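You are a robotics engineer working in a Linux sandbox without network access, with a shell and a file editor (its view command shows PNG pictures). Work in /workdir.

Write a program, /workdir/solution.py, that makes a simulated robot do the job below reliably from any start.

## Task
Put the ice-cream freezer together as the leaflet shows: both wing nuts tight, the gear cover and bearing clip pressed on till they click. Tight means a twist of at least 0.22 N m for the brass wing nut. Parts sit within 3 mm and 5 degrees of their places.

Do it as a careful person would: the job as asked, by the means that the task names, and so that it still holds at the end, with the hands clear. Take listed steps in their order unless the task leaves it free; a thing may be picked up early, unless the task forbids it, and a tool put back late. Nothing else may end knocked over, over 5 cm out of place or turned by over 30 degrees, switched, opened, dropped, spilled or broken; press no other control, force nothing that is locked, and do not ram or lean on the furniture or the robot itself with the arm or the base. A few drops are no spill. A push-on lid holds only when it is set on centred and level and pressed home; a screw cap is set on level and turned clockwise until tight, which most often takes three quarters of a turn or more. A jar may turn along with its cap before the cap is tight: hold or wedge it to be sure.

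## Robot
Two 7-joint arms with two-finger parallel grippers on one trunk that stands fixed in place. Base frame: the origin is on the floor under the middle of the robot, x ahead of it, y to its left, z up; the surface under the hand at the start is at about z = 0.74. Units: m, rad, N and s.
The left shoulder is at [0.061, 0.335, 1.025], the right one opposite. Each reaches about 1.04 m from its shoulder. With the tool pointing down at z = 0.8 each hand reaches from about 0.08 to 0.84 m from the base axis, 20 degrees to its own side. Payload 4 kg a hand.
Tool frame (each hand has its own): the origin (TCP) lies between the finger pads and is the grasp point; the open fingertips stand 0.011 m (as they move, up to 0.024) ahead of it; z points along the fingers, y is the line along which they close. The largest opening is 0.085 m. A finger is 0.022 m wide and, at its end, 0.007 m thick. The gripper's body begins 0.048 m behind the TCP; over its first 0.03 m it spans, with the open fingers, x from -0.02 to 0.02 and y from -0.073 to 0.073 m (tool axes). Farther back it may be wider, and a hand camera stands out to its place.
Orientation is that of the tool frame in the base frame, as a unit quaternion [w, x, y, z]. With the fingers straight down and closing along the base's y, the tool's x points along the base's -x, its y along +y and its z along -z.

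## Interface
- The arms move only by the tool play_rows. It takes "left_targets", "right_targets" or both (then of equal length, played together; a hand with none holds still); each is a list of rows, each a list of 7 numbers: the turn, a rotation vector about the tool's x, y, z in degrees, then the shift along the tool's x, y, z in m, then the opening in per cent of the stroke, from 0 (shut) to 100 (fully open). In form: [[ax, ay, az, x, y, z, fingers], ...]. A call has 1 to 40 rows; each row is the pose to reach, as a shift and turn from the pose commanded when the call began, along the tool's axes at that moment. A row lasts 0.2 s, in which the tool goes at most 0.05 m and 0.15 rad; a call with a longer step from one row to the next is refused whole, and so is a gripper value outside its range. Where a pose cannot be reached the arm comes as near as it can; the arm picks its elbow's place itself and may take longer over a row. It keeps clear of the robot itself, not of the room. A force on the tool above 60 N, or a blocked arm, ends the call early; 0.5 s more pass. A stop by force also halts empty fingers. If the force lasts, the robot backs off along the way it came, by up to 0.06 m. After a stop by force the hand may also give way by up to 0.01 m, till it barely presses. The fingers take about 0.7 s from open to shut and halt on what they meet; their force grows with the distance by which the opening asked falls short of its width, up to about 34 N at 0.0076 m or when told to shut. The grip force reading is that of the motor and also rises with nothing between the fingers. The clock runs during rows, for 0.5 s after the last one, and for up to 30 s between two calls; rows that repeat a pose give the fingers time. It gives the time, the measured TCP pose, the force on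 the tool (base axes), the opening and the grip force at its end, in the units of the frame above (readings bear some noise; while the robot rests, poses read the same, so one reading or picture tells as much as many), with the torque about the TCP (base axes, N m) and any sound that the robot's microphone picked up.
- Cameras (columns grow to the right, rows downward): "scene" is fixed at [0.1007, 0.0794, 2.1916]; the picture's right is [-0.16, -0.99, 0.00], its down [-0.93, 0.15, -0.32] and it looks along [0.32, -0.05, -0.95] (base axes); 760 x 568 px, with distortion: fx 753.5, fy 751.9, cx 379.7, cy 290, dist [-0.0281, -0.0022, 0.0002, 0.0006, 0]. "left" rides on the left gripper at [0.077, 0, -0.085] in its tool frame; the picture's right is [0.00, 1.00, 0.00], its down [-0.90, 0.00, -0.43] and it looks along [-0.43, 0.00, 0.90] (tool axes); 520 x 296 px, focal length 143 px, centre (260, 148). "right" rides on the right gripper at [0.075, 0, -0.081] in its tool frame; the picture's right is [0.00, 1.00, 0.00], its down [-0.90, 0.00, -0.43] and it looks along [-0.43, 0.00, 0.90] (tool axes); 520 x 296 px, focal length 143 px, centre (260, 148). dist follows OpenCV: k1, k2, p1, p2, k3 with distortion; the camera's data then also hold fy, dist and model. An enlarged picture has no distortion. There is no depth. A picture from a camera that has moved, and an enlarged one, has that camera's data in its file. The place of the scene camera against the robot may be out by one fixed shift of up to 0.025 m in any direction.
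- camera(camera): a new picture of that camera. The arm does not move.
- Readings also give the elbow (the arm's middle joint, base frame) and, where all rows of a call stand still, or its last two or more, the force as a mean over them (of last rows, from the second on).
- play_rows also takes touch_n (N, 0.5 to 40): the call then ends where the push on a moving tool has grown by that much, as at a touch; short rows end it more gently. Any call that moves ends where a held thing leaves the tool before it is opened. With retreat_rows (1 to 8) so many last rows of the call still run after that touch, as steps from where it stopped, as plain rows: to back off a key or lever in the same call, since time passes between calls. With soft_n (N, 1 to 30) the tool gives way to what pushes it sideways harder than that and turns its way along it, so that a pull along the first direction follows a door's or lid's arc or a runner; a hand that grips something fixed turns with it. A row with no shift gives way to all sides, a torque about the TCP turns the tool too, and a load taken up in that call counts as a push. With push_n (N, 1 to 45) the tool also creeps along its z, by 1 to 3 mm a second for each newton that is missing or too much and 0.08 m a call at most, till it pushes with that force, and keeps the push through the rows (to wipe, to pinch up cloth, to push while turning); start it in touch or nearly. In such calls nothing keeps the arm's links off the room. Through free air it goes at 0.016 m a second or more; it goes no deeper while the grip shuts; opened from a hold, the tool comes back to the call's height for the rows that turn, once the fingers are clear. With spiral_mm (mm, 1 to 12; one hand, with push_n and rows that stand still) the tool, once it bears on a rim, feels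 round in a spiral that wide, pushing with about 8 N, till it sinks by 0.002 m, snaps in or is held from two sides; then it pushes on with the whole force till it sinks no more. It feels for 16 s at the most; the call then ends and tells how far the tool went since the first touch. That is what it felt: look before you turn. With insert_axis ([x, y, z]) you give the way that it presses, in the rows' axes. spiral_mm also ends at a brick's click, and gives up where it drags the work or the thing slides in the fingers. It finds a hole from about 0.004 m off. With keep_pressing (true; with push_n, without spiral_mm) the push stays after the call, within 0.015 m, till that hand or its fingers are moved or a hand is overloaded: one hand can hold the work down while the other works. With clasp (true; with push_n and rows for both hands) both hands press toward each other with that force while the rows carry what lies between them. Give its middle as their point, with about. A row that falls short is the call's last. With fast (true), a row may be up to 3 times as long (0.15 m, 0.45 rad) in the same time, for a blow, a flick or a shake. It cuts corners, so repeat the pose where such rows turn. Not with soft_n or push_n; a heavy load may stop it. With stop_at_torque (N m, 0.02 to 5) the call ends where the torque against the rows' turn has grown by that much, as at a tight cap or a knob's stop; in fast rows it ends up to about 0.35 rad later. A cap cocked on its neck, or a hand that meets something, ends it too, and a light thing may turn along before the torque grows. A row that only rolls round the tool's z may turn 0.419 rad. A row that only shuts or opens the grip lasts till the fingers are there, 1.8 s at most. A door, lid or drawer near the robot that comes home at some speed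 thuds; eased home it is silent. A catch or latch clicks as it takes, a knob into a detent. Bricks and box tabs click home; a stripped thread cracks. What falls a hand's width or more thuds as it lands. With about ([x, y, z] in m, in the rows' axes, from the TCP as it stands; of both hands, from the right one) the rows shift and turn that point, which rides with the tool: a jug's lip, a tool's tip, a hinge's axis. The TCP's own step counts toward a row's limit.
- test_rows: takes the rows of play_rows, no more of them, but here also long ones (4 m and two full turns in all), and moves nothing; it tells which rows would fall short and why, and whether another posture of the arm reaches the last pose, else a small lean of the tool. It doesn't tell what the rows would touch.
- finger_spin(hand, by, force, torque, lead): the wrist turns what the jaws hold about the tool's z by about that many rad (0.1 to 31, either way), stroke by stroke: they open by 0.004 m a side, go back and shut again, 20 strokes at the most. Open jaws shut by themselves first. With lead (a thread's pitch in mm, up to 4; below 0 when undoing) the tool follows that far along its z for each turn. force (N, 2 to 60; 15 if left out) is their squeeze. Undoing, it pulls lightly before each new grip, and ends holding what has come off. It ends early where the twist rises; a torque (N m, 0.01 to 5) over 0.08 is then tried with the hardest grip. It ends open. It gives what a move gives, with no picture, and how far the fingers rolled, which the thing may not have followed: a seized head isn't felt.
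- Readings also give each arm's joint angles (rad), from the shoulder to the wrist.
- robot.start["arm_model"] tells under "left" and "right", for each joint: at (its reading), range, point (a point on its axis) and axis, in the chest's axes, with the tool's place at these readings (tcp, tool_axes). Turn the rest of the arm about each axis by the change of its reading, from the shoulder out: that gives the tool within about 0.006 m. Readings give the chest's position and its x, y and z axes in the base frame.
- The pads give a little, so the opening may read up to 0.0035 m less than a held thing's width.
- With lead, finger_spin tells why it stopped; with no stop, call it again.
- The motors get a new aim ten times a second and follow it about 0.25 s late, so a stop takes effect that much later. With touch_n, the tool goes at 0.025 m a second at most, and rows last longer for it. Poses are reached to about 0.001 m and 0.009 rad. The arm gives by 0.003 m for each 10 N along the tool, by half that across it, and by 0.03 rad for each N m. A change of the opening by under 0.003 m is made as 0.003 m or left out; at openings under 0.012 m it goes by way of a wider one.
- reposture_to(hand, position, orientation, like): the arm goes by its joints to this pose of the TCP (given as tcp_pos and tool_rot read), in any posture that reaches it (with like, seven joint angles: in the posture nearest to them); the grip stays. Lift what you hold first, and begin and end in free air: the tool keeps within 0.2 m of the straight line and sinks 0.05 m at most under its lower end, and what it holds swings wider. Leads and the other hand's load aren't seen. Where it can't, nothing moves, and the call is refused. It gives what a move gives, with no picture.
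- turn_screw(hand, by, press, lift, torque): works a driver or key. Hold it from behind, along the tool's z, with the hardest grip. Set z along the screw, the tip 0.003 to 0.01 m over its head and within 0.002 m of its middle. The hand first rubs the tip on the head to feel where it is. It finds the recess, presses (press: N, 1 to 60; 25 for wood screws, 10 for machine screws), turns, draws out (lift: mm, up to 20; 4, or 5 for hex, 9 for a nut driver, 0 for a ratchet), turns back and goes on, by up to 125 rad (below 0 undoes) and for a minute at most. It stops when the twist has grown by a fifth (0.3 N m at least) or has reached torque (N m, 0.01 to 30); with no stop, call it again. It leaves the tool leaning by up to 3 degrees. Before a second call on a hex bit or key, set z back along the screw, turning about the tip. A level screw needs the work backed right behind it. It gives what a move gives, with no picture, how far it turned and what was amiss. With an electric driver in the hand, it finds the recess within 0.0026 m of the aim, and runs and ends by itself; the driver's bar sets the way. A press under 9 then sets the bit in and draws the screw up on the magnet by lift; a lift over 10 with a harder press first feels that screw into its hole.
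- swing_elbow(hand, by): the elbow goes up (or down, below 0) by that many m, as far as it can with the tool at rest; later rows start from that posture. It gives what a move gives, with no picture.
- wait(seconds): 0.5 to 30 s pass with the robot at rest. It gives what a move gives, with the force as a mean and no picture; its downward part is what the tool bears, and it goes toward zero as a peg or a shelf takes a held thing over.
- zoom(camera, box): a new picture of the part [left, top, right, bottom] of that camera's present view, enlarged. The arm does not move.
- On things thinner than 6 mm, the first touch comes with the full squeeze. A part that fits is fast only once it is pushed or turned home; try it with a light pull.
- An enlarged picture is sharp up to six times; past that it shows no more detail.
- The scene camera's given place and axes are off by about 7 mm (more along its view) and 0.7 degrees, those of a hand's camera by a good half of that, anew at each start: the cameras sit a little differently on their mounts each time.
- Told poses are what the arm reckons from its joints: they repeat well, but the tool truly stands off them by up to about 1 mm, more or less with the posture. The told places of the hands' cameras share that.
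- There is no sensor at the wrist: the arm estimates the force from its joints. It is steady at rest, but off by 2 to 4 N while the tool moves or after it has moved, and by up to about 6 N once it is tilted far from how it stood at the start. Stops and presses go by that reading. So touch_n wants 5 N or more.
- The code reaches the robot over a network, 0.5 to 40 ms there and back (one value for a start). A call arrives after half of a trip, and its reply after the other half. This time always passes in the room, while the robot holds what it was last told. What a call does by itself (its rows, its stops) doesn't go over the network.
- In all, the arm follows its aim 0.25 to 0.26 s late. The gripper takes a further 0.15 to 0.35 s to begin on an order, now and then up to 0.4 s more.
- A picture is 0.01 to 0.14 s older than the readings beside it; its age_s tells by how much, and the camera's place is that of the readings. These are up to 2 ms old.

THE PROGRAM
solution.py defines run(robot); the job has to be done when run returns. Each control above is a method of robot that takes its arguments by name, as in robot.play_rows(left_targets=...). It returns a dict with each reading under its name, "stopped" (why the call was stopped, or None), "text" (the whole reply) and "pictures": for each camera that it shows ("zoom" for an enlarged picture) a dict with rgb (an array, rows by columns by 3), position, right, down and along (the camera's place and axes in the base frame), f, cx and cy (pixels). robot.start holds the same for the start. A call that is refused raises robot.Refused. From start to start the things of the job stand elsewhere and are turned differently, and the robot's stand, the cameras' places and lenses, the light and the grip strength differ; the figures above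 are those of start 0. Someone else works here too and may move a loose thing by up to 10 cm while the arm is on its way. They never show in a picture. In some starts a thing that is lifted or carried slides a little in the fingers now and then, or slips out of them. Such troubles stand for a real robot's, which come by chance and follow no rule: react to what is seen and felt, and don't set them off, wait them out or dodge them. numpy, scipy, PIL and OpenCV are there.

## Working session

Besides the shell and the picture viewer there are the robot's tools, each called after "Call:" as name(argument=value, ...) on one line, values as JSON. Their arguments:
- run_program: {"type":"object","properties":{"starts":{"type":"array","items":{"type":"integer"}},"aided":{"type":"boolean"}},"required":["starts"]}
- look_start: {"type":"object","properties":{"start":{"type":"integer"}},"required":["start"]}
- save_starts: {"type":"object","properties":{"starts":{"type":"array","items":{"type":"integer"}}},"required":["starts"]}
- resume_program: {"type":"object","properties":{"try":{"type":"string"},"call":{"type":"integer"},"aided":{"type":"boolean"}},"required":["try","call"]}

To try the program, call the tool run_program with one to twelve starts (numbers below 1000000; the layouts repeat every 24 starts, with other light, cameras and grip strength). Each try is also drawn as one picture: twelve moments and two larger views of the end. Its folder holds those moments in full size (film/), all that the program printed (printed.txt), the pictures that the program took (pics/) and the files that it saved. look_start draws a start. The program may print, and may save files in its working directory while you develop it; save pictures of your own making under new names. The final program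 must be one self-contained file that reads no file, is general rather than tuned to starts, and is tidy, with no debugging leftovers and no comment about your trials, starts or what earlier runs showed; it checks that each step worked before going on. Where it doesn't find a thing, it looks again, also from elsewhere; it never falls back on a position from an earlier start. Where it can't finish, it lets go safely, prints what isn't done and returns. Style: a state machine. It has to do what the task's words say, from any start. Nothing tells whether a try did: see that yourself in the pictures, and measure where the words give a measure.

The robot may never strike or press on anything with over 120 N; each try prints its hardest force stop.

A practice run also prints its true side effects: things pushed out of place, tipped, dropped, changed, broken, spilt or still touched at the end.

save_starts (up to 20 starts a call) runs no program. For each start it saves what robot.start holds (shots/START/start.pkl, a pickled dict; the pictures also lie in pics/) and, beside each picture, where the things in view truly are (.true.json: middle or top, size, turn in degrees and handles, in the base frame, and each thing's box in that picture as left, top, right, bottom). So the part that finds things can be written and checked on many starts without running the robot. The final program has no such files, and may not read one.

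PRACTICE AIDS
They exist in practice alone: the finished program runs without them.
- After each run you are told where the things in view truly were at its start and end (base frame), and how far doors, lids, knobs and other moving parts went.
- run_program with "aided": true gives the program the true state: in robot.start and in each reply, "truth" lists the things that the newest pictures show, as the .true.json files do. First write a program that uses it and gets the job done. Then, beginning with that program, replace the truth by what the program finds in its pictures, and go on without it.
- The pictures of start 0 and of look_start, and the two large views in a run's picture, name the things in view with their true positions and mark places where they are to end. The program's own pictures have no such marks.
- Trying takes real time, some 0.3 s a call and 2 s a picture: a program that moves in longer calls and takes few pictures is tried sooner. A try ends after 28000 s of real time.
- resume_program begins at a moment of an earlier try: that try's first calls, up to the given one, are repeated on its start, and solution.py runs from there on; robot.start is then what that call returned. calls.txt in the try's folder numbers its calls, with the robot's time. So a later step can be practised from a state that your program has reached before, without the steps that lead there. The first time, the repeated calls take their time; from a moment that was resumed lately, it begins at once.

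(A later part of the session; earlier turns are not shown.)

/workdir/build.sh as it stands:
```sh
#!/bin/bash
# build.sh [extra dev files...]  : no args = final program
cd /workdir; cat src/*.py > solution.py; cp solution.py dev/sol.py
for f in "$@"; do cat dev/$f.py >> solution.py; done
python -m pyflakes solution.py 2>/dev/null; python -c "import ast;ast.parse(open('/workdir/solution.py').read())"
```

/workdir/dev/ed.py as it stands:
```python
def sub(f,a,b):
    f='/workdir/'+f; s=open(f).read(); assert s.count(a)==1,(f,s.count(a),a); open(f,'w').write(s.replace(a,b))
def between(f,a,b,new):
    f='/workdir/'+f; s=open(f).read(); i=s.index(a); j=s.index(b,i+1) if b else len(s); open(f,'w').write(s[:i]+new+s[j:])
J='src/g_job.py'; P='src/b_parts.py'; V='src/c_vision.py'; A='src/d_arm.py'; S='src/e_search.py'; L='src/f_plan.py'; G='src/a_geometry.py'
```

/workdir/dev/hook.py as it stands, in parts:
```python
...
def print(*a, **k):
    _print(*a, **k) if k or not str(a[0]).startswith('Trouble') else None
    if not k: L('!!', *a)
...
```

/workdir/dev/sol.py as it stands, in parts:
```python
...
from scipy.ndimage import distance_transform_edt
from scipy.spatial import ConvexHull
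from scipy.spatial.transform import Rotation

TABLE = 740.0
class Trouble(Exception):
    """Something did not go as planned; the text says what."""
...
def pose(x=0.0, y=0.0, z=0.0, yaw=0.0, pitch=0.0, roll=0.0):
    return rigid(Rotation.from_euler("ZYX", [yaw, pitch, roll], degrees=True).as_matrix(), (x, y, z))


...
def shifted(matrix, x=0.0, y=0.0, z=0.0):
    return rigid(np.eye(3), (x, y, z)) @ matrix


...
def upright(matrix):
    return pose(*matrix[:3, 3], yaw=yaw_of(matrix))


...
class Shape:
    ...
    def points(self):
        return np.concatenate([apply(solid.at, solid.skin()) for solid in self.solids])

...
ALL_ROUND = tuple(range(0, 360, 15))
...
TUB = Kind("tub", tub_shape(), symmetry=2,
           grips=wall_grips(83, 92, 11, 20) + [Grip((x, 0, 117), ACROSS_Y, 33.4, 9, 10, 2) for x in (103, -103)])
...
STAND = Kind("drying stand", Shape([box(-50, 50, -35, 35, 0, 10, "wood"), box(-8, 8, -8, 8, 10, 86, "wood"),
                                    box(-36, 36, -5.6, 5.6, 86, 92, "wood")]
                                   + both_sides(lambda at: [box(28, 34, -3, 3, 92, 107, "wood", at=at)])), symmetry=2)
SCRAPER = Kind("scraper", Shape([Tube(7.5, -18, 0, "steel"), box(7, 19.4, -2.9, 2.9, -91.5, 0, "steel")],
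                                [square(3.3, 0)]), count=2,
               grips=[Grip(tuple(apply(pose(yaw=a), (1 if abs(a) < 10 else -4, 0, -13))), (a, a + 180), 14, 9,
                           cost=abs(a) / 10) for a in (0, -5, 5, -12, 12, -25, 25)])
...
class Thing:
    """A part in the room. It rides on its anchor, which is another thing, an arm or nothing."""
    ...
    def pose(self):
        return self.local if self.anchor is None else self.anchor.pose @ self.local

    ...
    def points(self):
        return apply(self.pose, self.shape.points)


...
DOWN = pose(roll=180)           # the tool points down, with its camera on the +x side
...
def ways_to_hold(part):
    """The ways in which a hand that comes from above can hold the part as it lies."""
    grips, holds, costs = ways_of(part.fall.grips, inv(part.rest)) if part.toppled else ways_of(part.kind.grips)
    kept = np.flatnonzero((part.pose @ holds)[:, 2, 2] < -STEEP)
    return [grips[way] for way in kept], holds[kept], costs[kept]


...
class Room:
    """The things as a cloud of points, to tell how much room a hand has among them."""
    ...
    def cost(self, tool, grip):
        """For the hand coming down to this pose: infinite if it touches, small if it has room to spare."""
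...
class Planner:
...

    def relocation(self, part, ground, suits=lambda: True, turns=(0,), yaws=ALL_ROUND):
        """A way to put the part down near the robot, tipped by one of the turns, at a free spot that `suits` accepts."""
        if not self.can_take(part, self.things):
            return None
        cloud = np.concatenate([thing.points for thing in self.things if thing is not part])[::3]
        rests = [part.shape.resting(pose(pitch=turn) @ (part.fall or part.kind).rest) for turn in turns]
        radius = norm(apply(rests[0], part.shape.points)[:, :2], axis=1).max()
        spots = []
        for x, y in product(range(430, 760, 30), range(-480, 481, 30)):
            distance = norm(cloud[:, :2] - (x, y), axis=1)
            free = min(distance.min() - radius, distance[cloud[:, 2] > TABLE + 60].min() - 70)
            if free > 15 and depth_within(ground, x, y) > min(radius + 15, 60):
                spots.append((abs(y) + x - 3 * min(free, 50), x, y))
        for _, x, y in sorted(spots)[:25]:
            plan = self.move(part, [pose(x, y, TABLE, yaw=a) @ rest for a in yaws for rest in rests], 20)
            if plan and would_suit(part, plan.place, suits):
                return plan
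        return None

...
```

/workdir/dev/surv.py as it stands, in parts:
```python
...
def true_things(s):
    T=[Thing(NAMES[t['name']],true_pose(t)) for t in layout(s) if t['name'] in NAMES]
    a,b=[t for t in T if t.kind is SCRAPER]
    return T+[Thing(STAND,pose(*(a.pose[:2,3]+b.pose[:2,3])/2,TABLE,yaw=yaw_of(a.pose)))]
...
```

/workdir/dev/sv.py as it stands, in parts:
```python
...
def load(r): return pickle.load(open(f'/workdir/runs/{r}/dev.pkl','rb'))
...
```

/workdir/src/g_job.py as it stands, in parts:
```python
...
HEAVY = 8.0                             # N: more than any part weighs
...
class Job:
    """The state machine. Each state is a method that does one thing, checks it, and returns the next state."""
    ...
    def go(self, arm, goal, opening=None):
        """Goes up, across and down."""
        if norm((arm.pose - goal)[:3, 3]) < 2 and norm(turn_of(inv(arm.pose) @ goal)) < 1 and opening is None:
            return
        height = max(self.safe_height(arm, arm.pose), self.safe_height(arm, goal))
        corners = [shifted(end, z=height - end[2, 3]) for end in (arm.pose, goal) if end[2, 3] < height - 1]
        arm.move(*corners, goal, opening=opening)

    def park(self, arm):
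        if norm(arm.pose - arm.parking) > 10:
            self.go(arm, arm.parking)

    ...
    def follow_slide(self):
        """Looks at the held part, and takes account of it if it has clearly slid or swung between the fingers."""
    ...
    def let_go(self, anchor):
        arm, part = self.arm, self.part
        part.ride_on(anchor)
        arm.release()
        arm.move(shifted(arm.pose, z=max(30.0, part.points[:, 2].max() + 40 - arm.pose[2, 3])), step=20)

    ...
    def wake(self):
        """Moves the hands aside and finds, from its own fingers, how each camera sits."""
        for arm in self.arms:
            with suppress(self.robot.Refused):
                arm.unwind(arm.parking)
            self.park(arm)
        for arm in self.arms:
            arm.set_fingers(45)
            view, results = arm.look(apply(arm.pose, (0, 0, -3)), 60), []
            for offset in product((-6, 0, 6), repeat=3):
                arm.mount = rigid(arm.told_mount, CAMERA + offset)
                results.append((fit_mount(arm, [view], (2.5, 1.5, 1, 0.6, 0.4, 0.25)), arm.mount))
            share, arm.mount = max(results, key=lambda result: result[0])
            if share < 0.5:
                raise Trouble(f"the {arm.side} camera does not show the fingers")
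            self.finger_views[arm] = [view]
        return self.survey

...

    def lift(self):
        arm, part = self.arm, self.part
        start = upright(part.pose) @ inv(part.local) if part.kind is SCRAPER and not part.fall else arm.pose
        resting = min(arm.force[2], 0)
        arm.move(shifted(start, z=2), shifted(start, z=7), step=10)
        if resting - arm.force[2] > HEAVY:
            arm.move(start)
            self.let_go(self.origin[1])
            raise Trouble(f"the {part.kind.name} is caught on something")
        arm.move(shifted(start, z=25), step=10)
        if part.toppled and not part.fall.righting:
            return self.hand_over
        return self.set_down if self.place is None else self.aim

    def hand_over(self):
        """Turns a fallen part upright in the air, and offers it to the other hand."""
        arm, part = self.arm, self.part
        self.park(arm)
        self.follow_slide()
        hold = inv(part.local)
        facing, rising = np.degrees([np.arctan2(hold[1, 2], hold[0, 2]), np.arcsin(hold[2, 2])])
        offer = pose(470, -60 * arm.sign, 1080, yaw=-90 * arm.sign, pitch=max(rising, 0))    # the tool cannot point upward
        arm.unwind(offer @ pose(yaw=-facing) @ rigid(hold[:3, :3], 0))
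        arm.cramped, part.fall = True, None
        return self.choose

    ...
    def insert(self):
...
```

```bash
cd /workdir; python3 - <<'EOF'
import sys; sys.path.insert(0,'dev')
from ed import *
sub(G,'from scipy.spatial import ConvexHull\n','from scipy.spatial import ConvexHull, KDTree\n')
sub(L,'''    def relocation(self, part, ground,''','''    def way_out(self, part, tool, grip):
        """The shortest level move that draws a lifted part out from under whatever hangs over it."""
        room = Room([thing for thing in self.things if thing is not part], [], self.slack)
        above, outline = KDTree(room.points[room.points[:, 2] > TABLE + 24, :2]), part.points[:, :2]
        for distance in (0, 15, 30, 45, 60):
            moves = {tuple(distance * pose(yaw=a)[:2, 0]) for a in ALL_ROUND}
            for gap, move in sorted(((above.query(outline + move)[0].min(), move) for move in moves), reverse=True):
                if gap > 5 and (not distance or room.cost(shifted(tool, *move), grip) < np.inf):
                    return move
        return 0, 0

    def relocation(self, part, ground,''')
between(J,'''    def lift(self):''','''        if part.toppled and not part.fall.righting:''','''    def lift(self):
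        arm, part, (where, anchor, hold) = self.arm, self.part, self.origin
        start = upright(part.pose) @ inv(part.local) if part.kind is SCRAPER and not part.fall else arm.pose
        clear, resting = shifted(start, z=25), min(arm.force[2], 0)
        aside = (0, 0) if anchor else Planner([arm], self.things, 1.5).way_out(part, clear, arm.grip)
        arm.move(shifted(start, z=2), shifted(start, z=7), step=10)
        if resting - arm.force[2] > HEAVY:
            arm.move(start)
            self.let_go(anchor)
            raise Trouble(f"the {part.kind.name} is caught on something")
        arm.move(clear, shifted(clear, *aside), step=10)
        self.origin = shifted(where, *aside), anchor, hold
''')
sub(J,'''        self.park(arm)
        self.follow_slide()
''','''        self.go(arm, shifted(arm.parking, 120, -100 * arm.sign))
        self.follow_slide()
''')
sub(J,'''        offer = pose(470, -60 * arm.sign, 1080, yaw=-90 * arm.sign, pitch=max(rising, 0))    # the tool cannot point upward
''','''        offer = pose(470, -60 * arm.sign, 1080, yaw=-90 * arm.sign, pitch=max(rising + 8, 0))     # the tool has to dip
''')
EOF
sed -n '/def lift/,/def push/p' src/g_job.py; ./build.sh
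cat > dev/waytest.py <<'EOF'
import sys,os,pickle,time; os.chdir('/tmp'); sys.path.insert(0,'/workdir/dev')
from surv import *
class R: Refused=Exception
for s in range(24):
    R.start=pickle.load(open(f'/workdir/shots/{s}/start.pkl','rb')); job=Job(R); job.things=true_things(s); o=''; t0=time.time()
    for p in job.things:
        if p.kind in (TUB,STAND,SCRAPER): continue
        g,h,c=ways_to_hold(p); w=int(np.argmin(c))
        m=Planner(job.arms,job.things,1.5).way_out(p,shifted(p.pose@h[w],z=25),g[w])
        if norm(m)>0: o+=f' {p.kind.name}{np.round(m)}'
    print(s,o,f'{time.time()-t0:.1f}s')
tub=Thing(TUB,pose(650,34,740,yaw=-91)); p=Thing(SCRAPER,pose(669.4,124,751,93.6,-78.8),fall=SCRAPER.falls[2])
print(Planner(job.arms,[tub,p],1.5).way_out(p,pose(664.5,202,793,-86,-30)@DOWN,p.fall.grips[0]))
EOF
python3 dev/waytest.py
```

```text
    def lift(self):
        arm, part, (where, anchor, hold) = self.arm, self.part, self.origin
        start = upright(part.pose) @ inv(part.local) if part.kind is SCRAPER and not part.fall else arm.pose
        clear, resting = shifted(start, z=25), min(arm.force[2], 0)
        aside = (0, 0) if anchor else Planner([arm], self.things, 1.5).way_out(part, clear, arm.grip)
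        arm.move(shifted(start, z=2), shifted(start, z=7), step=10)
        if resting - arm.force[2] > HEAVY:
            arm.move(start)
            self.let_go(anchor)
            raise Trouble(f"the {part.kind.name} is caught on something")
        arm.move(clear, shifted(clear, *aside), step=10)
        self.origin = shifted(where, *aside), anchor, hold
        if part.toppled and not part.fall.righting:
            return self.hand_over
        return self.set_down if self.place is None else self.aim

    def hand_over(self):
        """Turns a fallen part upright in the air, and offers it to the other hand."""
        arm, part = self.arm, self.part
        self.go(arm, shifted(arm.parking, 120, -100 * arm.sign))
        self.follow_slide()
        hold = inv(part.local)
        facing, rising = np.degrees([np.arctan2(hold[1, 2], hold[0, 2]), np.arcsin(hold[2, 2])])
        offer = pose(470, -60 * arm.sign, 1080, yaw=-90 * arm.sign, pitch=max(rising + 8, 0))     # the tool has to dip
        arm.unwind(offer @ pose(yaw=-facing) @ rigid(hold[:3, :3], 0))
        arm.cramped, part.fall = True, None
        return self.choose

    def push(self):
0  0.2s
1  0.2s
2  0.2s
3  0.1s
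4  0.2s
5  0.2s
6  0.2s
7  0.2s
8  0.2s
9  0.2s
10  0.2s
11  0.2s
12  0.2s
13  0.2s
14  0.1s
15  0.1s
16  0.2s
17  0.2s
18  0.2s
19  0.2s
20  0.2s
21  0.2s
22  0.2s
23  0.2s
(np.float64(14.488887394336023), np.float64(3.882285676537811))
```

```bash
cd /workdir; ./build.sh hook resume stopafter
```

```text
(no output)
```

Call:
resume_program(try="028_start263", call=271, aided=true)

```text
start 263: the program ran to its end; ended at 553 s after 42 calls; force stops 0; side effects: ic scraper1 is still touched; picture: runs/032_start263/film.png
truly, at the start (base frame, m): wooden freezer tub middle [0.65, 0.034, 0.827], turned -91.0 degrees; cream cylinder middle [0.831, 0.015, 0.802], turned 57.0 degrees; dasher middle [0.622, 0.258, 0.82], turned -104.0 degrees; white scraper middle [0.733, 0.391, 0.804], turned -69.0 degrees; white scraper middle [0.709, 0.454, 0.804], turned 111.0 degrees; cylinder lid middle [0.843, 0.209, 0.749], turned -151.0 degrees; blue gear frame middle [0.774, -0.27, 0.76], turned -84.0 degrees; black spacer middle [0.6, 0.45, 0.753], turned -8.0 degrees; black spacer middle [0.819, 0.453, 0.753], turned -37.0 degrees; brass crown gear middle [0.603, -0.253, 0.751], turned -91.0 degrees; freezer crank middle [0.51, -0.207, 0.751], turned 166.0 degrees; brass wing nut middle [0.495, -0.091, 0.751], turned -169.0 degrees; brass wing nut middle [0.666, -0.492, 0.751], turned -134.0 degrees; blue gear cover middle [0.784, -0.175, 0.754], turned -83.0 degrees; black bearing clip middle [0.608, -0.356, 0.75], turned -96.0 degrees
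truly, at the end (base frame, m): wooden freezer tub middle [0.65, 0.034, 0.827], turned -91.0 degrees; cream cylinder middle [0.65, 0.033, 0.814], turned 83.0 degrees; dasher middle [0.652, 0.032, 0.836], turned -88.0 degrees; white scraper middle [0.652, 0.006, 0.82], turned -89.0 degrees; white scraper middle [0.634, -0.017, 1.022], turned 89.0 degrees; cylinder lid middle [0.843, 0.209, 0.749], turned -151.0 degrees; blue gear frame middle [0.774, -0.27, 0.76], turned -84.0 degrees; black spacer middle [0.6, 0.45, 0.753], turned -8.0 degrees; black spacer middle [0.819, 0.453, 0.753], turned -37.0 degrees; brass crown gear middle [0.603, -0.253, 0.751], turned -91.0 degrees; freezer crank middle [0.51, -0.207, 0.751], turned 166.0 degrees; brass wing nut middle [0.495, -0.091, 0.751], turned -169.0 degrees; blue gear cover middle [0.784, -0.175, 0.754], turned -83.0 degrees; black bearing clip middle [0.608, -0.356, 0.75], turned -96.0 degrees
Not done: scraper, lid, spacer, spacer, gear frame, wing nut, wing nut, crown gear, crank, gear cover, bearing clip
left 11 t 552.6
```

```bash
cd /workdir; python3 dev/lg.py 032_start263 8 45 "" 200 | grep -v "LOCATE" | cut -c1-200 | head -100
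```

```text
8 FIT#2 scraper [2] share 0.82 d(0 0.2 0.1 0) (669.3 124.1 751.0 93.6 -78.8 0) TRUE (662 214 763) yaw 95 tilt 79
8 == lift scraper
9 l 3r  (664.2 201.8 774.9 -86.7 -30.0 0) e(-0.3 0 0.1) F(2 -0 -0) Tz-0.48 w6.1 J51,104,1241  
10 l 7r  (679.0 205.8 792.2 -86.6 -29.9 0) e(0 0.1 -0.6) F(2 -0 0) Tz-0.31 w6.1 J55,102,1241  
10 == hand_over scraper
11 l 29r  (520.7 351.6 1079.8 -0.2 0 -0.3) e(0.7 1.6 -0.2) F(0 -2 0) Tz0.11 w6.1 J85,8,1418  
12 FIT#3 scraper [3] share 0.70 d(0 0.1 -0.1 -0.1) (579.6 351.3 1026.3 0.5 -71.2 179.5) TRUE (585 352 1037) yaw 1 tilt 109
12 FIT#4 scraper [3] share 0.73 d(1.4 0.2 -0.2 -0.5 0.8 0.4) (579.9 351.2 1027.7 -0.7 -72.0 -179.8) TRUE (585 352 1037) yaw 1 tilt 109
12 held scraper (0 0 0 0) true (5 0 11) tilt 109 cpu 0.5
13 l reposture_to {position: [0.47, -0.06, 1.08], orientation: [-0.46, -0.53, 0.54, -0.47], like: [-0.33, 0.15, 0, 1.55, 0, 1.4, 0.33]} (470.4 -59.9 1079.7 -93.4 -82.2 3.4)  F(3 3 -1) Tz-0.82 w6.1 J15
13 == choose scraper
13 PLAN right  scraper cost 2.8 (470.3 -133.3 1139.5 90.4 -46.6 -0.3) -> (652.1 47.1 879.0 89.8 -20.0 0) cpu 0
13 == approach scraper
14 r 28r  (470.1 -133.4 1178.7 90.4 -46.6 0.2) e(-0.2 -0.1 -0.9) F(1 -3 -2) Tz0.23 w22.9 J72,71,1385  
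15 FIT#5 scraper [4] share 0.75 d(-1.7 1.0 0 0 0 -0.4) (469.3 -122.5 1130.1 89.9 -26.6 0) TRUE (470 -81 1137) yaw 90 tilt 27
16 r 2r  (469.3 -135.0 1172.8 89.9 -46.5 -0.3) e(0 -0.1 0) F(3 -3 -2) Tz0.30 w22.9 J70,72,1386  
17 FIT#6 scraper [5] share 0.77 d(-0.3 0 0 0 0 0.5) (469.3 -122.7 1130.0 90.4 -26.6 -0.3) TRUE (470 -81 1137) yaw 90 tilt 27
17 == grasp scraper
18 r 6r t (469.2 -135.3 1146.8 90.4 -46.6 -0.2) e(-0.2 -0.2 0.2) F(0 -2 -2) Tz0.16 w22.9 J67,74,1381  
19 r 3r t (469.6 -134.3 1138.3 90.4 -46.6 -0.2) e(0.2 0.8 -0.3) F(2 -3 -3) Tz0.21 w22.9 J66,74,1379  
20 r 2r  (469.6 -134.2 1138.3 90.4 -46.6 -0.2) e(0 0.1 0) F(2 -4 -2) Tz0.20 w14.5 J66,74,1379  
21 l 2r  (470.1 -60.0 1079.7 -93.3 -82.1 3.3) e(-0.3 -0.1 0) F(2 4 -1) Tz-0.65 w19.9 J15,96,1165  
22 l 5r  (469.6 108.7 1103.8 -93.3 -82.1 3.3) e(-0.4 0.3 0.7) F(2 3 -3) Tz-0.51 w19.9 J39,95,1188  
23 l reposture_to {position: [0.4, 0.45, 1.08], orientation: [0, 1.0, 0, 0], like: [-0.33, 0.15, 0, 1.55, 0, 1.4, 0.33]} (399.7 450.2 1079.7 0.2 -0.2 -0.1)  F(1 -1 1) Tz0.11 w19.9 J80,19,1443  
24 FIT#7 scraper [6] share 0.74 d(0.5 0.1 0 0 0 -1.3) (469.2 -122.3 1130.2 89.0 -26.6 0.4) TRUE (470 -81 1137) yaw 90 tilt 27
24 == lift scraper
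25 r 8r  (469.5 -129.7 1150.3 90.6 -20.0 -0.3) e(-0.1 -0.4 0.5) F(1 -3 -3) Tz-0.17 w14.5 J84,58,1411  
26 r 5r  (469.9 -129.7 1167.1 90.0 -20.1 0.3) e(0.3 -0.4 -0.7) F(1 -0 -2) Tz-0.01 w14.5 J88,57,1410  
26 == aim scraper
27 r 10r  (626.4 -32.9 1063.3 91.0 -19.8 -0.4) e(-12.0 -8.6 9.2) F(2 -2 -2) Tz0.13 w14.5 J94,44,1251  {right hand out of reach, approached as far as the arm can: row 8 (row 8: joint 1 at its end (1 is
28 r 2r  (628.2 -32.7 1062.1 90.6 -20.4 -0.4) e(-10.2 -8.4 8.0) F(1 -1 -0) Tz0.16 w14.5 J93,44,1250  {right hand out of reach, approached as far as the arm can: row 1 (row 1: joint 1 at its end (1 is 
28 !! Trouble: the right arm could not reach its goal
28 == recover scraper
29 r 3r  (628.1 -33.9 1065.8 90.6 -20.4 -0.4) e(-0.1 -1.2 -23.2) F(2 -1 -1) Tz0.04 w14.5 J94,44,1252  {right hand out of reach, approached as far as the arm can: row 1 (row 1: joint 1 at its end (1 is
30 !! Trouble: it found no way there; nothing moved
30 == recover scraper
30 == put_back scraper
31 r 21r  (629.2 -32.9 1065.6 90.6 -20.4 -0.4) e(-82.9 -479.4 76.9) F(2 -1 -1) Tz0.07 w14.5 J94,44,1251  {right hand out of reach, approached as far as the arm can: row 1 (row 1: joint 1 at its end (1
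31 !! Trouble: the right arm could not reach its goal
31 == recover scraper
32 r 2r  (629.2 -32.8 1068.7 90.6 -20.4 -0.4) e(0 0.1 -20.3) F(2 -1 -1) Tz0.15 w14.5 J94,44,1252  {right hand out of reach, approached as far as the arm can: row 1 (row 1: joint 1 at its end (1 is at 
33 !! Trouble: it found no way there; nothing moved
33 == recover scraper
33 == put_back scraper
34 r 21r  (630.2 -32.8 1068.7 90.0 -20.8 -0.4) e(-81.9 -479.3 80.0) F(2 -2 -2) Tz-0.03 w14.5 J94,44,1252  {right hand out of reach, approached as far as the arm can: row 1 (row 1: joint 1 at its end (
34 !! Trouble: the right arm could not reach its goal
34 == recover scraper
35 r 2r  (630.3 -33.1 1073.1 90.0 -20.8 -0.4) e(0.1 -0.3 -15.8) F(2 -2 -3) Tz0.00 w14.5 J94,44,1253  {right hand out of reach, approached as far as the arm can: row 1 (row 1: joint 1 at its end (1 is 
36 !! Trouble: it found no way there; nothing moved
36 == recover scraper
36 == put_back scraper
37 r 21r  (631.4 -33.1 1073.0 90.3 -20.9 -1.0) e(-80.7 -479.6 84.3) F(1 -1 -3) Tz0.01 w14.5 J94,44,1254  {right hand out of reach, approached as far as the arm can: row 1 (row 1: joint 1 at its end (1
37 !! Trouble: the right arm could not reach its goal
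37 == recover scraper
38 r 2r  (632.1 -33.3 1076.8 89.7 -21.4 -0.9) e(0.7 -0.2 -12.1) F(2 -1 -2) Tz0.14 w14.5 J93,44,1259  {right hand out of reach, approached as far as the arm can: row 1 (row 1: joint 1 at its end (1 is 
39 !! Trouble: it found no way there; nothing moved
39 == recover scraper
39 == put_back scraper
40 r 21r  (632.0 -32.9 1076.8 89.7 -21.4 -0.9) e(-80.1 -479.4 88.1) F(1 -2 -2) Tz0.02 w14.5 J93,44,1259  {right hand out of reach, approached as far as the arm can: row 1 (row 1: joint 1 at its end (1
40 !! Trouble: the right arm could not reach its goal
40 == give_up scraper
40 == recover scraper
41 r 1r  (632.1 -33.3 1079.6 89.7 -21.3 -0.8) e(0.1 -0.4 -9.1) F(1 -3 -4) Tz-0.03 w14.5 J94,45,1259  {right hand out of reach, approached as far as the arm can: row 1 (row 1: joint 1 at its end (1 is 
42 !! Not done: scraper, lid, spacer, spacer, gear frame, wing nut, wing nut, crown gear, crank, gear cover, bearing clip
42 !! left 11 t 552.6
```

```bash
cd /workdir; wc -l src/*.py; cat src/d_arm.py
```

```text
   232 src/a_geometry.py
   301 src/b_parts.py
   154 src/c_vision.py
   234 src/d_arm.py
   124 src/e_search.py
   227 src/f_plan.py
   706 src/g_job.py
  1978 total


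# -------------------------------------------------------------------------------------------------------------- arms

UPPER_ARM, FOREARM, WRIST_TO_TCP = 420.8, 314.3, 309.5
REACH = 722.0                   # from the shoulder to the wrist, with a little in hand
WRIST_TURN, WRIST_BEND = 150.0, 112.0
ROW_SHIFT, ROW_TURN, MOST_ROWS = 42.0, 7.0, 40
GIVE = 0.6                      # mm for each newton with which the tool presses down
PICTURE, FOCAL = np.array([520, 296]), 143.0
EASY_POSTURE = [-0.33, 0.15, 0.0, 1.55, 0.0, 1.4, 0.33]     # elbow up, every joint far from its stops


def picture_axes(picture):
    return Rotation.from_matrix(np.c_[picture["right"], picture["down"], picture["along"]]).as_matrix()


class Arm:
    def __init__(self, robot, side):
        self.robot, self.side = robot, side
        self.sign = 1 if side == "left" else -1
        self.shoulder = np.array([60.0, 335.0 * self.sign, 1025.0])
        self.parking = pose(400, 450 * self.sign, 1080) @ DOWN
        self.load, self.grip, self.cramped, self.heard = None, None, False, ""
        self.read(robot.start)
        self.opening = STROKE
        self.told_mount = self.pose[:3, :3].T @ picture_axes(robot.start["pictures"][side])
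        self.mount = rigid(self.told_mount, CAMERA)

    def read(self, reply):
        w, x, y, z = reply[self.side + "_tool_rot"]
        self.pose = rigid(Rotation.from_quat([x, y, z, w]).as_matrix(), 1000 * np.array(reply[self.side + "_tcp_pos"]))
        self.aim = self.pose        # what the arm is told to reach; it lies below the pose while the tool presses
        self.width = 1000 * reply[self.side + "_grip_width"]
        self.force, self.torque = np.array(reply[self.side + "_ft_force"]), reply[self.side + "_ft_torque"][2]
        self.wrist_turn = -self.sign * np.degrees(reply[self.side + "_joint angles"][6])
        self.stopped = reply["stopped"]
        self.heard += str(reply.get("heard") or "")
        if self.load is not None and not self.holds:
            raise Trouble(f"the {self.load.kind.name} has slipped out of the fingers")

    @property
    def holds(self):
        return self.load is not None and self.width > max(self.grip.width - 5, 1.5)

    # reach

    def to_wrist(self, poses):
        return poses[..., :3, 3] - WRIST_TO_TCP * poses[..., :3, 2] - self.shoulder

    def bearing(self, poses):
        wrist = self.to_wrist(poses)
        return np.degrees(np.arctan2(wrist[..., 1], wrist[..., 0]))

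    def stretch(self, poses):
        return norm(self.to_wrist(poses), axis=-1)

    def bend(self, poses):
        """The angle between the forearm and the tool, with the elbow up."""
        wrist, length, bearing = self.to_wrist(poses), self.stretch(poses), np.radians(self.bearing(poses))
        cosine = (FOREARM ** 2 + length ** 2 - UPPER_ARM ** 2) / (2 * FOREARM * length)
        rise = np.arcsin(wrist[..., 2] / length) - np.arccos(np.clip(cosine, -1, 1))
        forearm = np.stack([np.cos(rise) * np.cos(bearing), np.cos(rise) * np.sin(bearing), np.sin(rise)], axis=-1)
        return angle_between(forearm, poses[..., :3, 2])

    def strain(self, poses):
        """How awkward the poses are for this arm; infinite where it cannot take them."""
        length, bend, turn = self.stretch(poses), self.bend(poses), np.abs(wrap(yaw_of(poses) - self.bearing(poses)))
        possible = (length <= REACH) & (length > 340) & (bend < WRIST_BEND) & (bend > 25) & (turn < WRIST_TURN)
        return np.where(possible, (np.maximum(length - 690, 0) / 20) ** 2 + (turn / 120) ** 4, np.inf)

    def within_reach(self, target):
        """The pose, leaned toward the shoulder as far as it takes to reach it."""
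        axis = unit(np.cross(target[:3, 3] - self.shoulder, (0, 0, 1)))
        for lean in np.arange(0, 50, 0.5):
            leaned = rigid(Rotation.from_rotvec(lean * axis, degrees=True).as_matrix() @ target[:3, :3], target[:3, 3])
            if self.stretch(leaned) <= REACH + 3 and self.bend(leaned) <= WRIST_BEND + 1:
                break
        return leaned

    # motion

    def coordinates(self, target):
        """Position, heading, pitch and roll, with the heading counted so that the wrist never passes its stop."""
        heading, pitch, roll = Rotation.from_matrix((target @ DOWN)[:3, :3]).as_euler("ZYX", degrees=True)
        middle = self.bearing(target) + (self.wrist_turn if target is self.pose else 0)
        return np.r_[target[:3, 3], middle + wrap(heading - middle), pitch, roll]

    def line(self, start, goal, step):
        """Poses on a straight line that starts and ends gently."""
        a, b = self.coordinates(start), self.coordinates(goal)
        count = int(1.5 * max(norm((b - a)[:3]) / step, norm((b - a)[3:]) / ROW_TURN)) + 1
        shares = np.arange(1, count + 1) / count
        return [self.within_reach(pose(*(a + (b - a) * s * s * (3 - 2 * s))) @ DOWN) for s in shares]

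    def play(self, poses, **options):
        """Plays the poses as rows, with further rows wherever a step would be too long."""
        path, last = [], self.aim
        for target in poses:
            step = inv(last) @ target
            change = np.r_[step[:3, 3], turn_of(step)]
            count = int(max(norm(change[:3]) / (ROW_SHIFT + 1), norm(change[3:]) / (ROW_TURN + 0.3))) + 1
            path += [last @ twist(change * (i + 1) / count) for i in range(count)]
            last = target
        while path:
            now, path, rows = path[:MOST_ROWS], path[MOST_ROWS:], []
            for target in now:
                step = inv(self.aim) @ target
                rows.append([*map(float, turn_of(step)), *map(float, step[:3, 3] / 1000), 100 * self.opening / STROKE])
            self.read(self.robot.play_rows(**{self.side + "_targets": rows}, **options))
            if self.stopped or self.misses(now[-1]):
                return

    def misses(self, target):
        miss = inv(target) @ self.pose
        return norm(miss[:3, 3]) > 5 or norm(turn_of(miss)) > 1.2

    def move(self, *goals, step=ROW_SHIFT, opening=None):
        """Goes through free air, and checks that it has arrived."""
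        if opening is not None:
            self.opening = float(np.clip(opening, 0, STROKE))
        path = []
        for start, goal in zip((self.pose,) + goals, goals):
            path += self.line(start, goal, step)
        self.play(path + path[-1:])
        if not self.stopped and self.misses(path[-1]) and norm((self.pose - path[-1])[:3, 3]) < 25 and norm(self.force) < 9:
            self.play(path[-1:] * 2)
        if self.stopped:
            raise Trouble(f"the {self.side} arm was stopped: {self.stopped}")
        if self.misses(path[-1]):
            self.cramped = True
            raise Trouble(f"the {self.side} arm could not reach its goal")

    def glide(self, goal, step, **options):
        """Goes straight and at an even, low speed."""
        change = inv(self.aim) @ goal
        change = np.r_[change[:3, 3], turn_of(change)]
        count = int(max(norm(change[:3]), norm(change[3:])) / step) + 1
        self.play([self.aim @ twist(change * (i + 1) / count) for i in range(count)], **options)
        if not self.stopped and self.pose[2, 3] - goal[2, 3] > 2.5:
            self.aim = goal

    def set_fingers(self, opening):
        self.opening = float(np.clip(opening, 0, STROKE))
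        self.play([self.pose] * 2)

    def release(self):
        opening, self.load, self.grip = self.grip.width + self.grip.play, None, None
        self.set_fingers(max(opening, self.width))

    def bear_down(self, force, depth):
        """Presses straight down, harder step by step and giving way sideways, until something snaps or sinks that deep."""
        start = self.pose[2, 3]
        for _ in range(20):
            if self.force[2] >= force or "snap" in self.heard or start - self.pose[2, 3] > depth:
                return
            aim = shifted(self.aim, *np.clip(0.2 * self.force[:2], -1.5, 1.5), -3)
            self.play([aim] * 2)
            if self.stopped:
                return
            self.aim = aim

    def feel_round(self):
        """Feels for the hole under the held part, in a spiral."""
        self.play([self.aim] * 3, push_n=10, spiral_mm=4, insert_axis=list(map(float, -self.pose[2, :3])))
        if not self.stopped and self.force[2] > 5:
            self.aim = shifted(self.pose, z=-GIVE * self.force[2])

    def roll(self, angle, per_row, advance_by=0.0, **options):
        """Turns the tool about its own axis; with the tool pointing down, clockwise."""
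        count = int(abs(angle) / per_row - 1e-6) + 1
        rows = [[0, 0, float(angle * share), 0, 0, float(advance_by * share / 1000), 100 * self.opening / STROKE]
                for share in np.arange(1, count + 1) / count]
        self.read(self.robot.play_rows(**{self.side + "_targets": rows}, **options))

    def unwind(self, target):
        """Goes to the pose by its joints, into the easy posture."""
        x, y, z, w = Rotation.from_matrix(target[:3, :3]).as_quat()
        self.cramped = False
        self.read(self.robot.reposture_to(hand=self.side, position=list(map(float, target[:3, 3] / 1000)),
                                          orientation=list(map(float, (w, x, y, z))), like=EASY_POSTURE))

    # camera

    def look(self, point=None, size=None):
        """A picture; if a point is given, enlarged so that it spans `size` there."""
        if point is None:
            return self.view_of(self.robot.camera(camera=self.side)["pictures"][self.side])
        x, y, depth = apply(inv(self.pose @ self.mount), point)
        depth = max(depth, 30.0)
        half = PICTURE / PICTURE[1] * np.clip(FOCAL * size / 2 / depth, 25, PICTURE[1] / 2)
        middle = np.clip(PICTURE / 2 + FOCAL * np.array([x, y]) / depth, half, PICTURE - half)
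        corners = [int(round(value)) for value in (*(middle - half), *(middle + half))]
        return self.view_of(self.robot.zoom(camera=self.side, box=corners)["pictures"]["zoom"])

    def view_of(self, picture):
        return View(picture, self, rigid(picture_axes(picture) @ self.told_mount.T, self.pose[:3, 3]))

    def over(self, point, turned_like, z):
        """The pose at height z, turned like the given one, that has the camera straight above the point."""
        target = rigid(turned_like[:3, :3], (*point[:2], z))
        for _ in range(3):
            camera = (self.within_reach(target) @ self.mount)[:3, 3]
            target = shifted(target, *(point[:2] - camera[:2]))
        return target

    def viewpoint(self, points, turned_like, z):
        """A pose at height z with a free view of the points: as nearly over the first, and so turned, as can be."""
        changes = np.array(list(product(range(-120, 121, 15), range(-120, 121, 15), range(-180, 180, 30))))
        tools = np.tile(pose(z=z), (len(changes), 1, 1))
        tools[:, :3, :3] = Rotation.from_rotvec(changes * (0, 0, 1), degrees=True).as_matrix() @ turned_like[:3, :3]
        tools[:, :2, 3] = points[0, :2] + changes[:, :2] - tools[:, :2, :3] @ self.mount[:3, 3]
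        costs = norm(changes[:, :2], axis=1) / 40 + np.abs(changes[:, 2]) / 15 + self.strain(tools)
        least, best = np.inf, None
        for index in np.argsort(costs):
            if costs[index] >= least:
                break
            hidden = self.hides(tools[index], points)
            if (cost := costs[index] + 10 * hidden.mean() + 4 * hidden[0]) < least:
                least, best = cost, tools[index]
        if best is None:
            raise Trouble(f"the {self.side} camera cannot get over its work")
        return best

    def hides(self, tool, points):
        """Which of the points the camera would not see, past the hand and its load, with the tool at that pose."""
        points, eye = apply(inv(tool), points), self.mount[:3, 3]
        seen = apply(inv(self.mount), points)
        hidden = (FOCAL * np.abs(seen[:, :2]) > 0.45 * PICTURE * seen[:, 2:]).any(1)
        hidden |= hand_shape(round(self.width)).hides(points, eye, 2.0)
        if self.load is not None:
            into = inv(self.load.local)
            hidden |= self.load.shape.hides(apply(into, points), apply(into, eye), 3.0)
        return hidden
```

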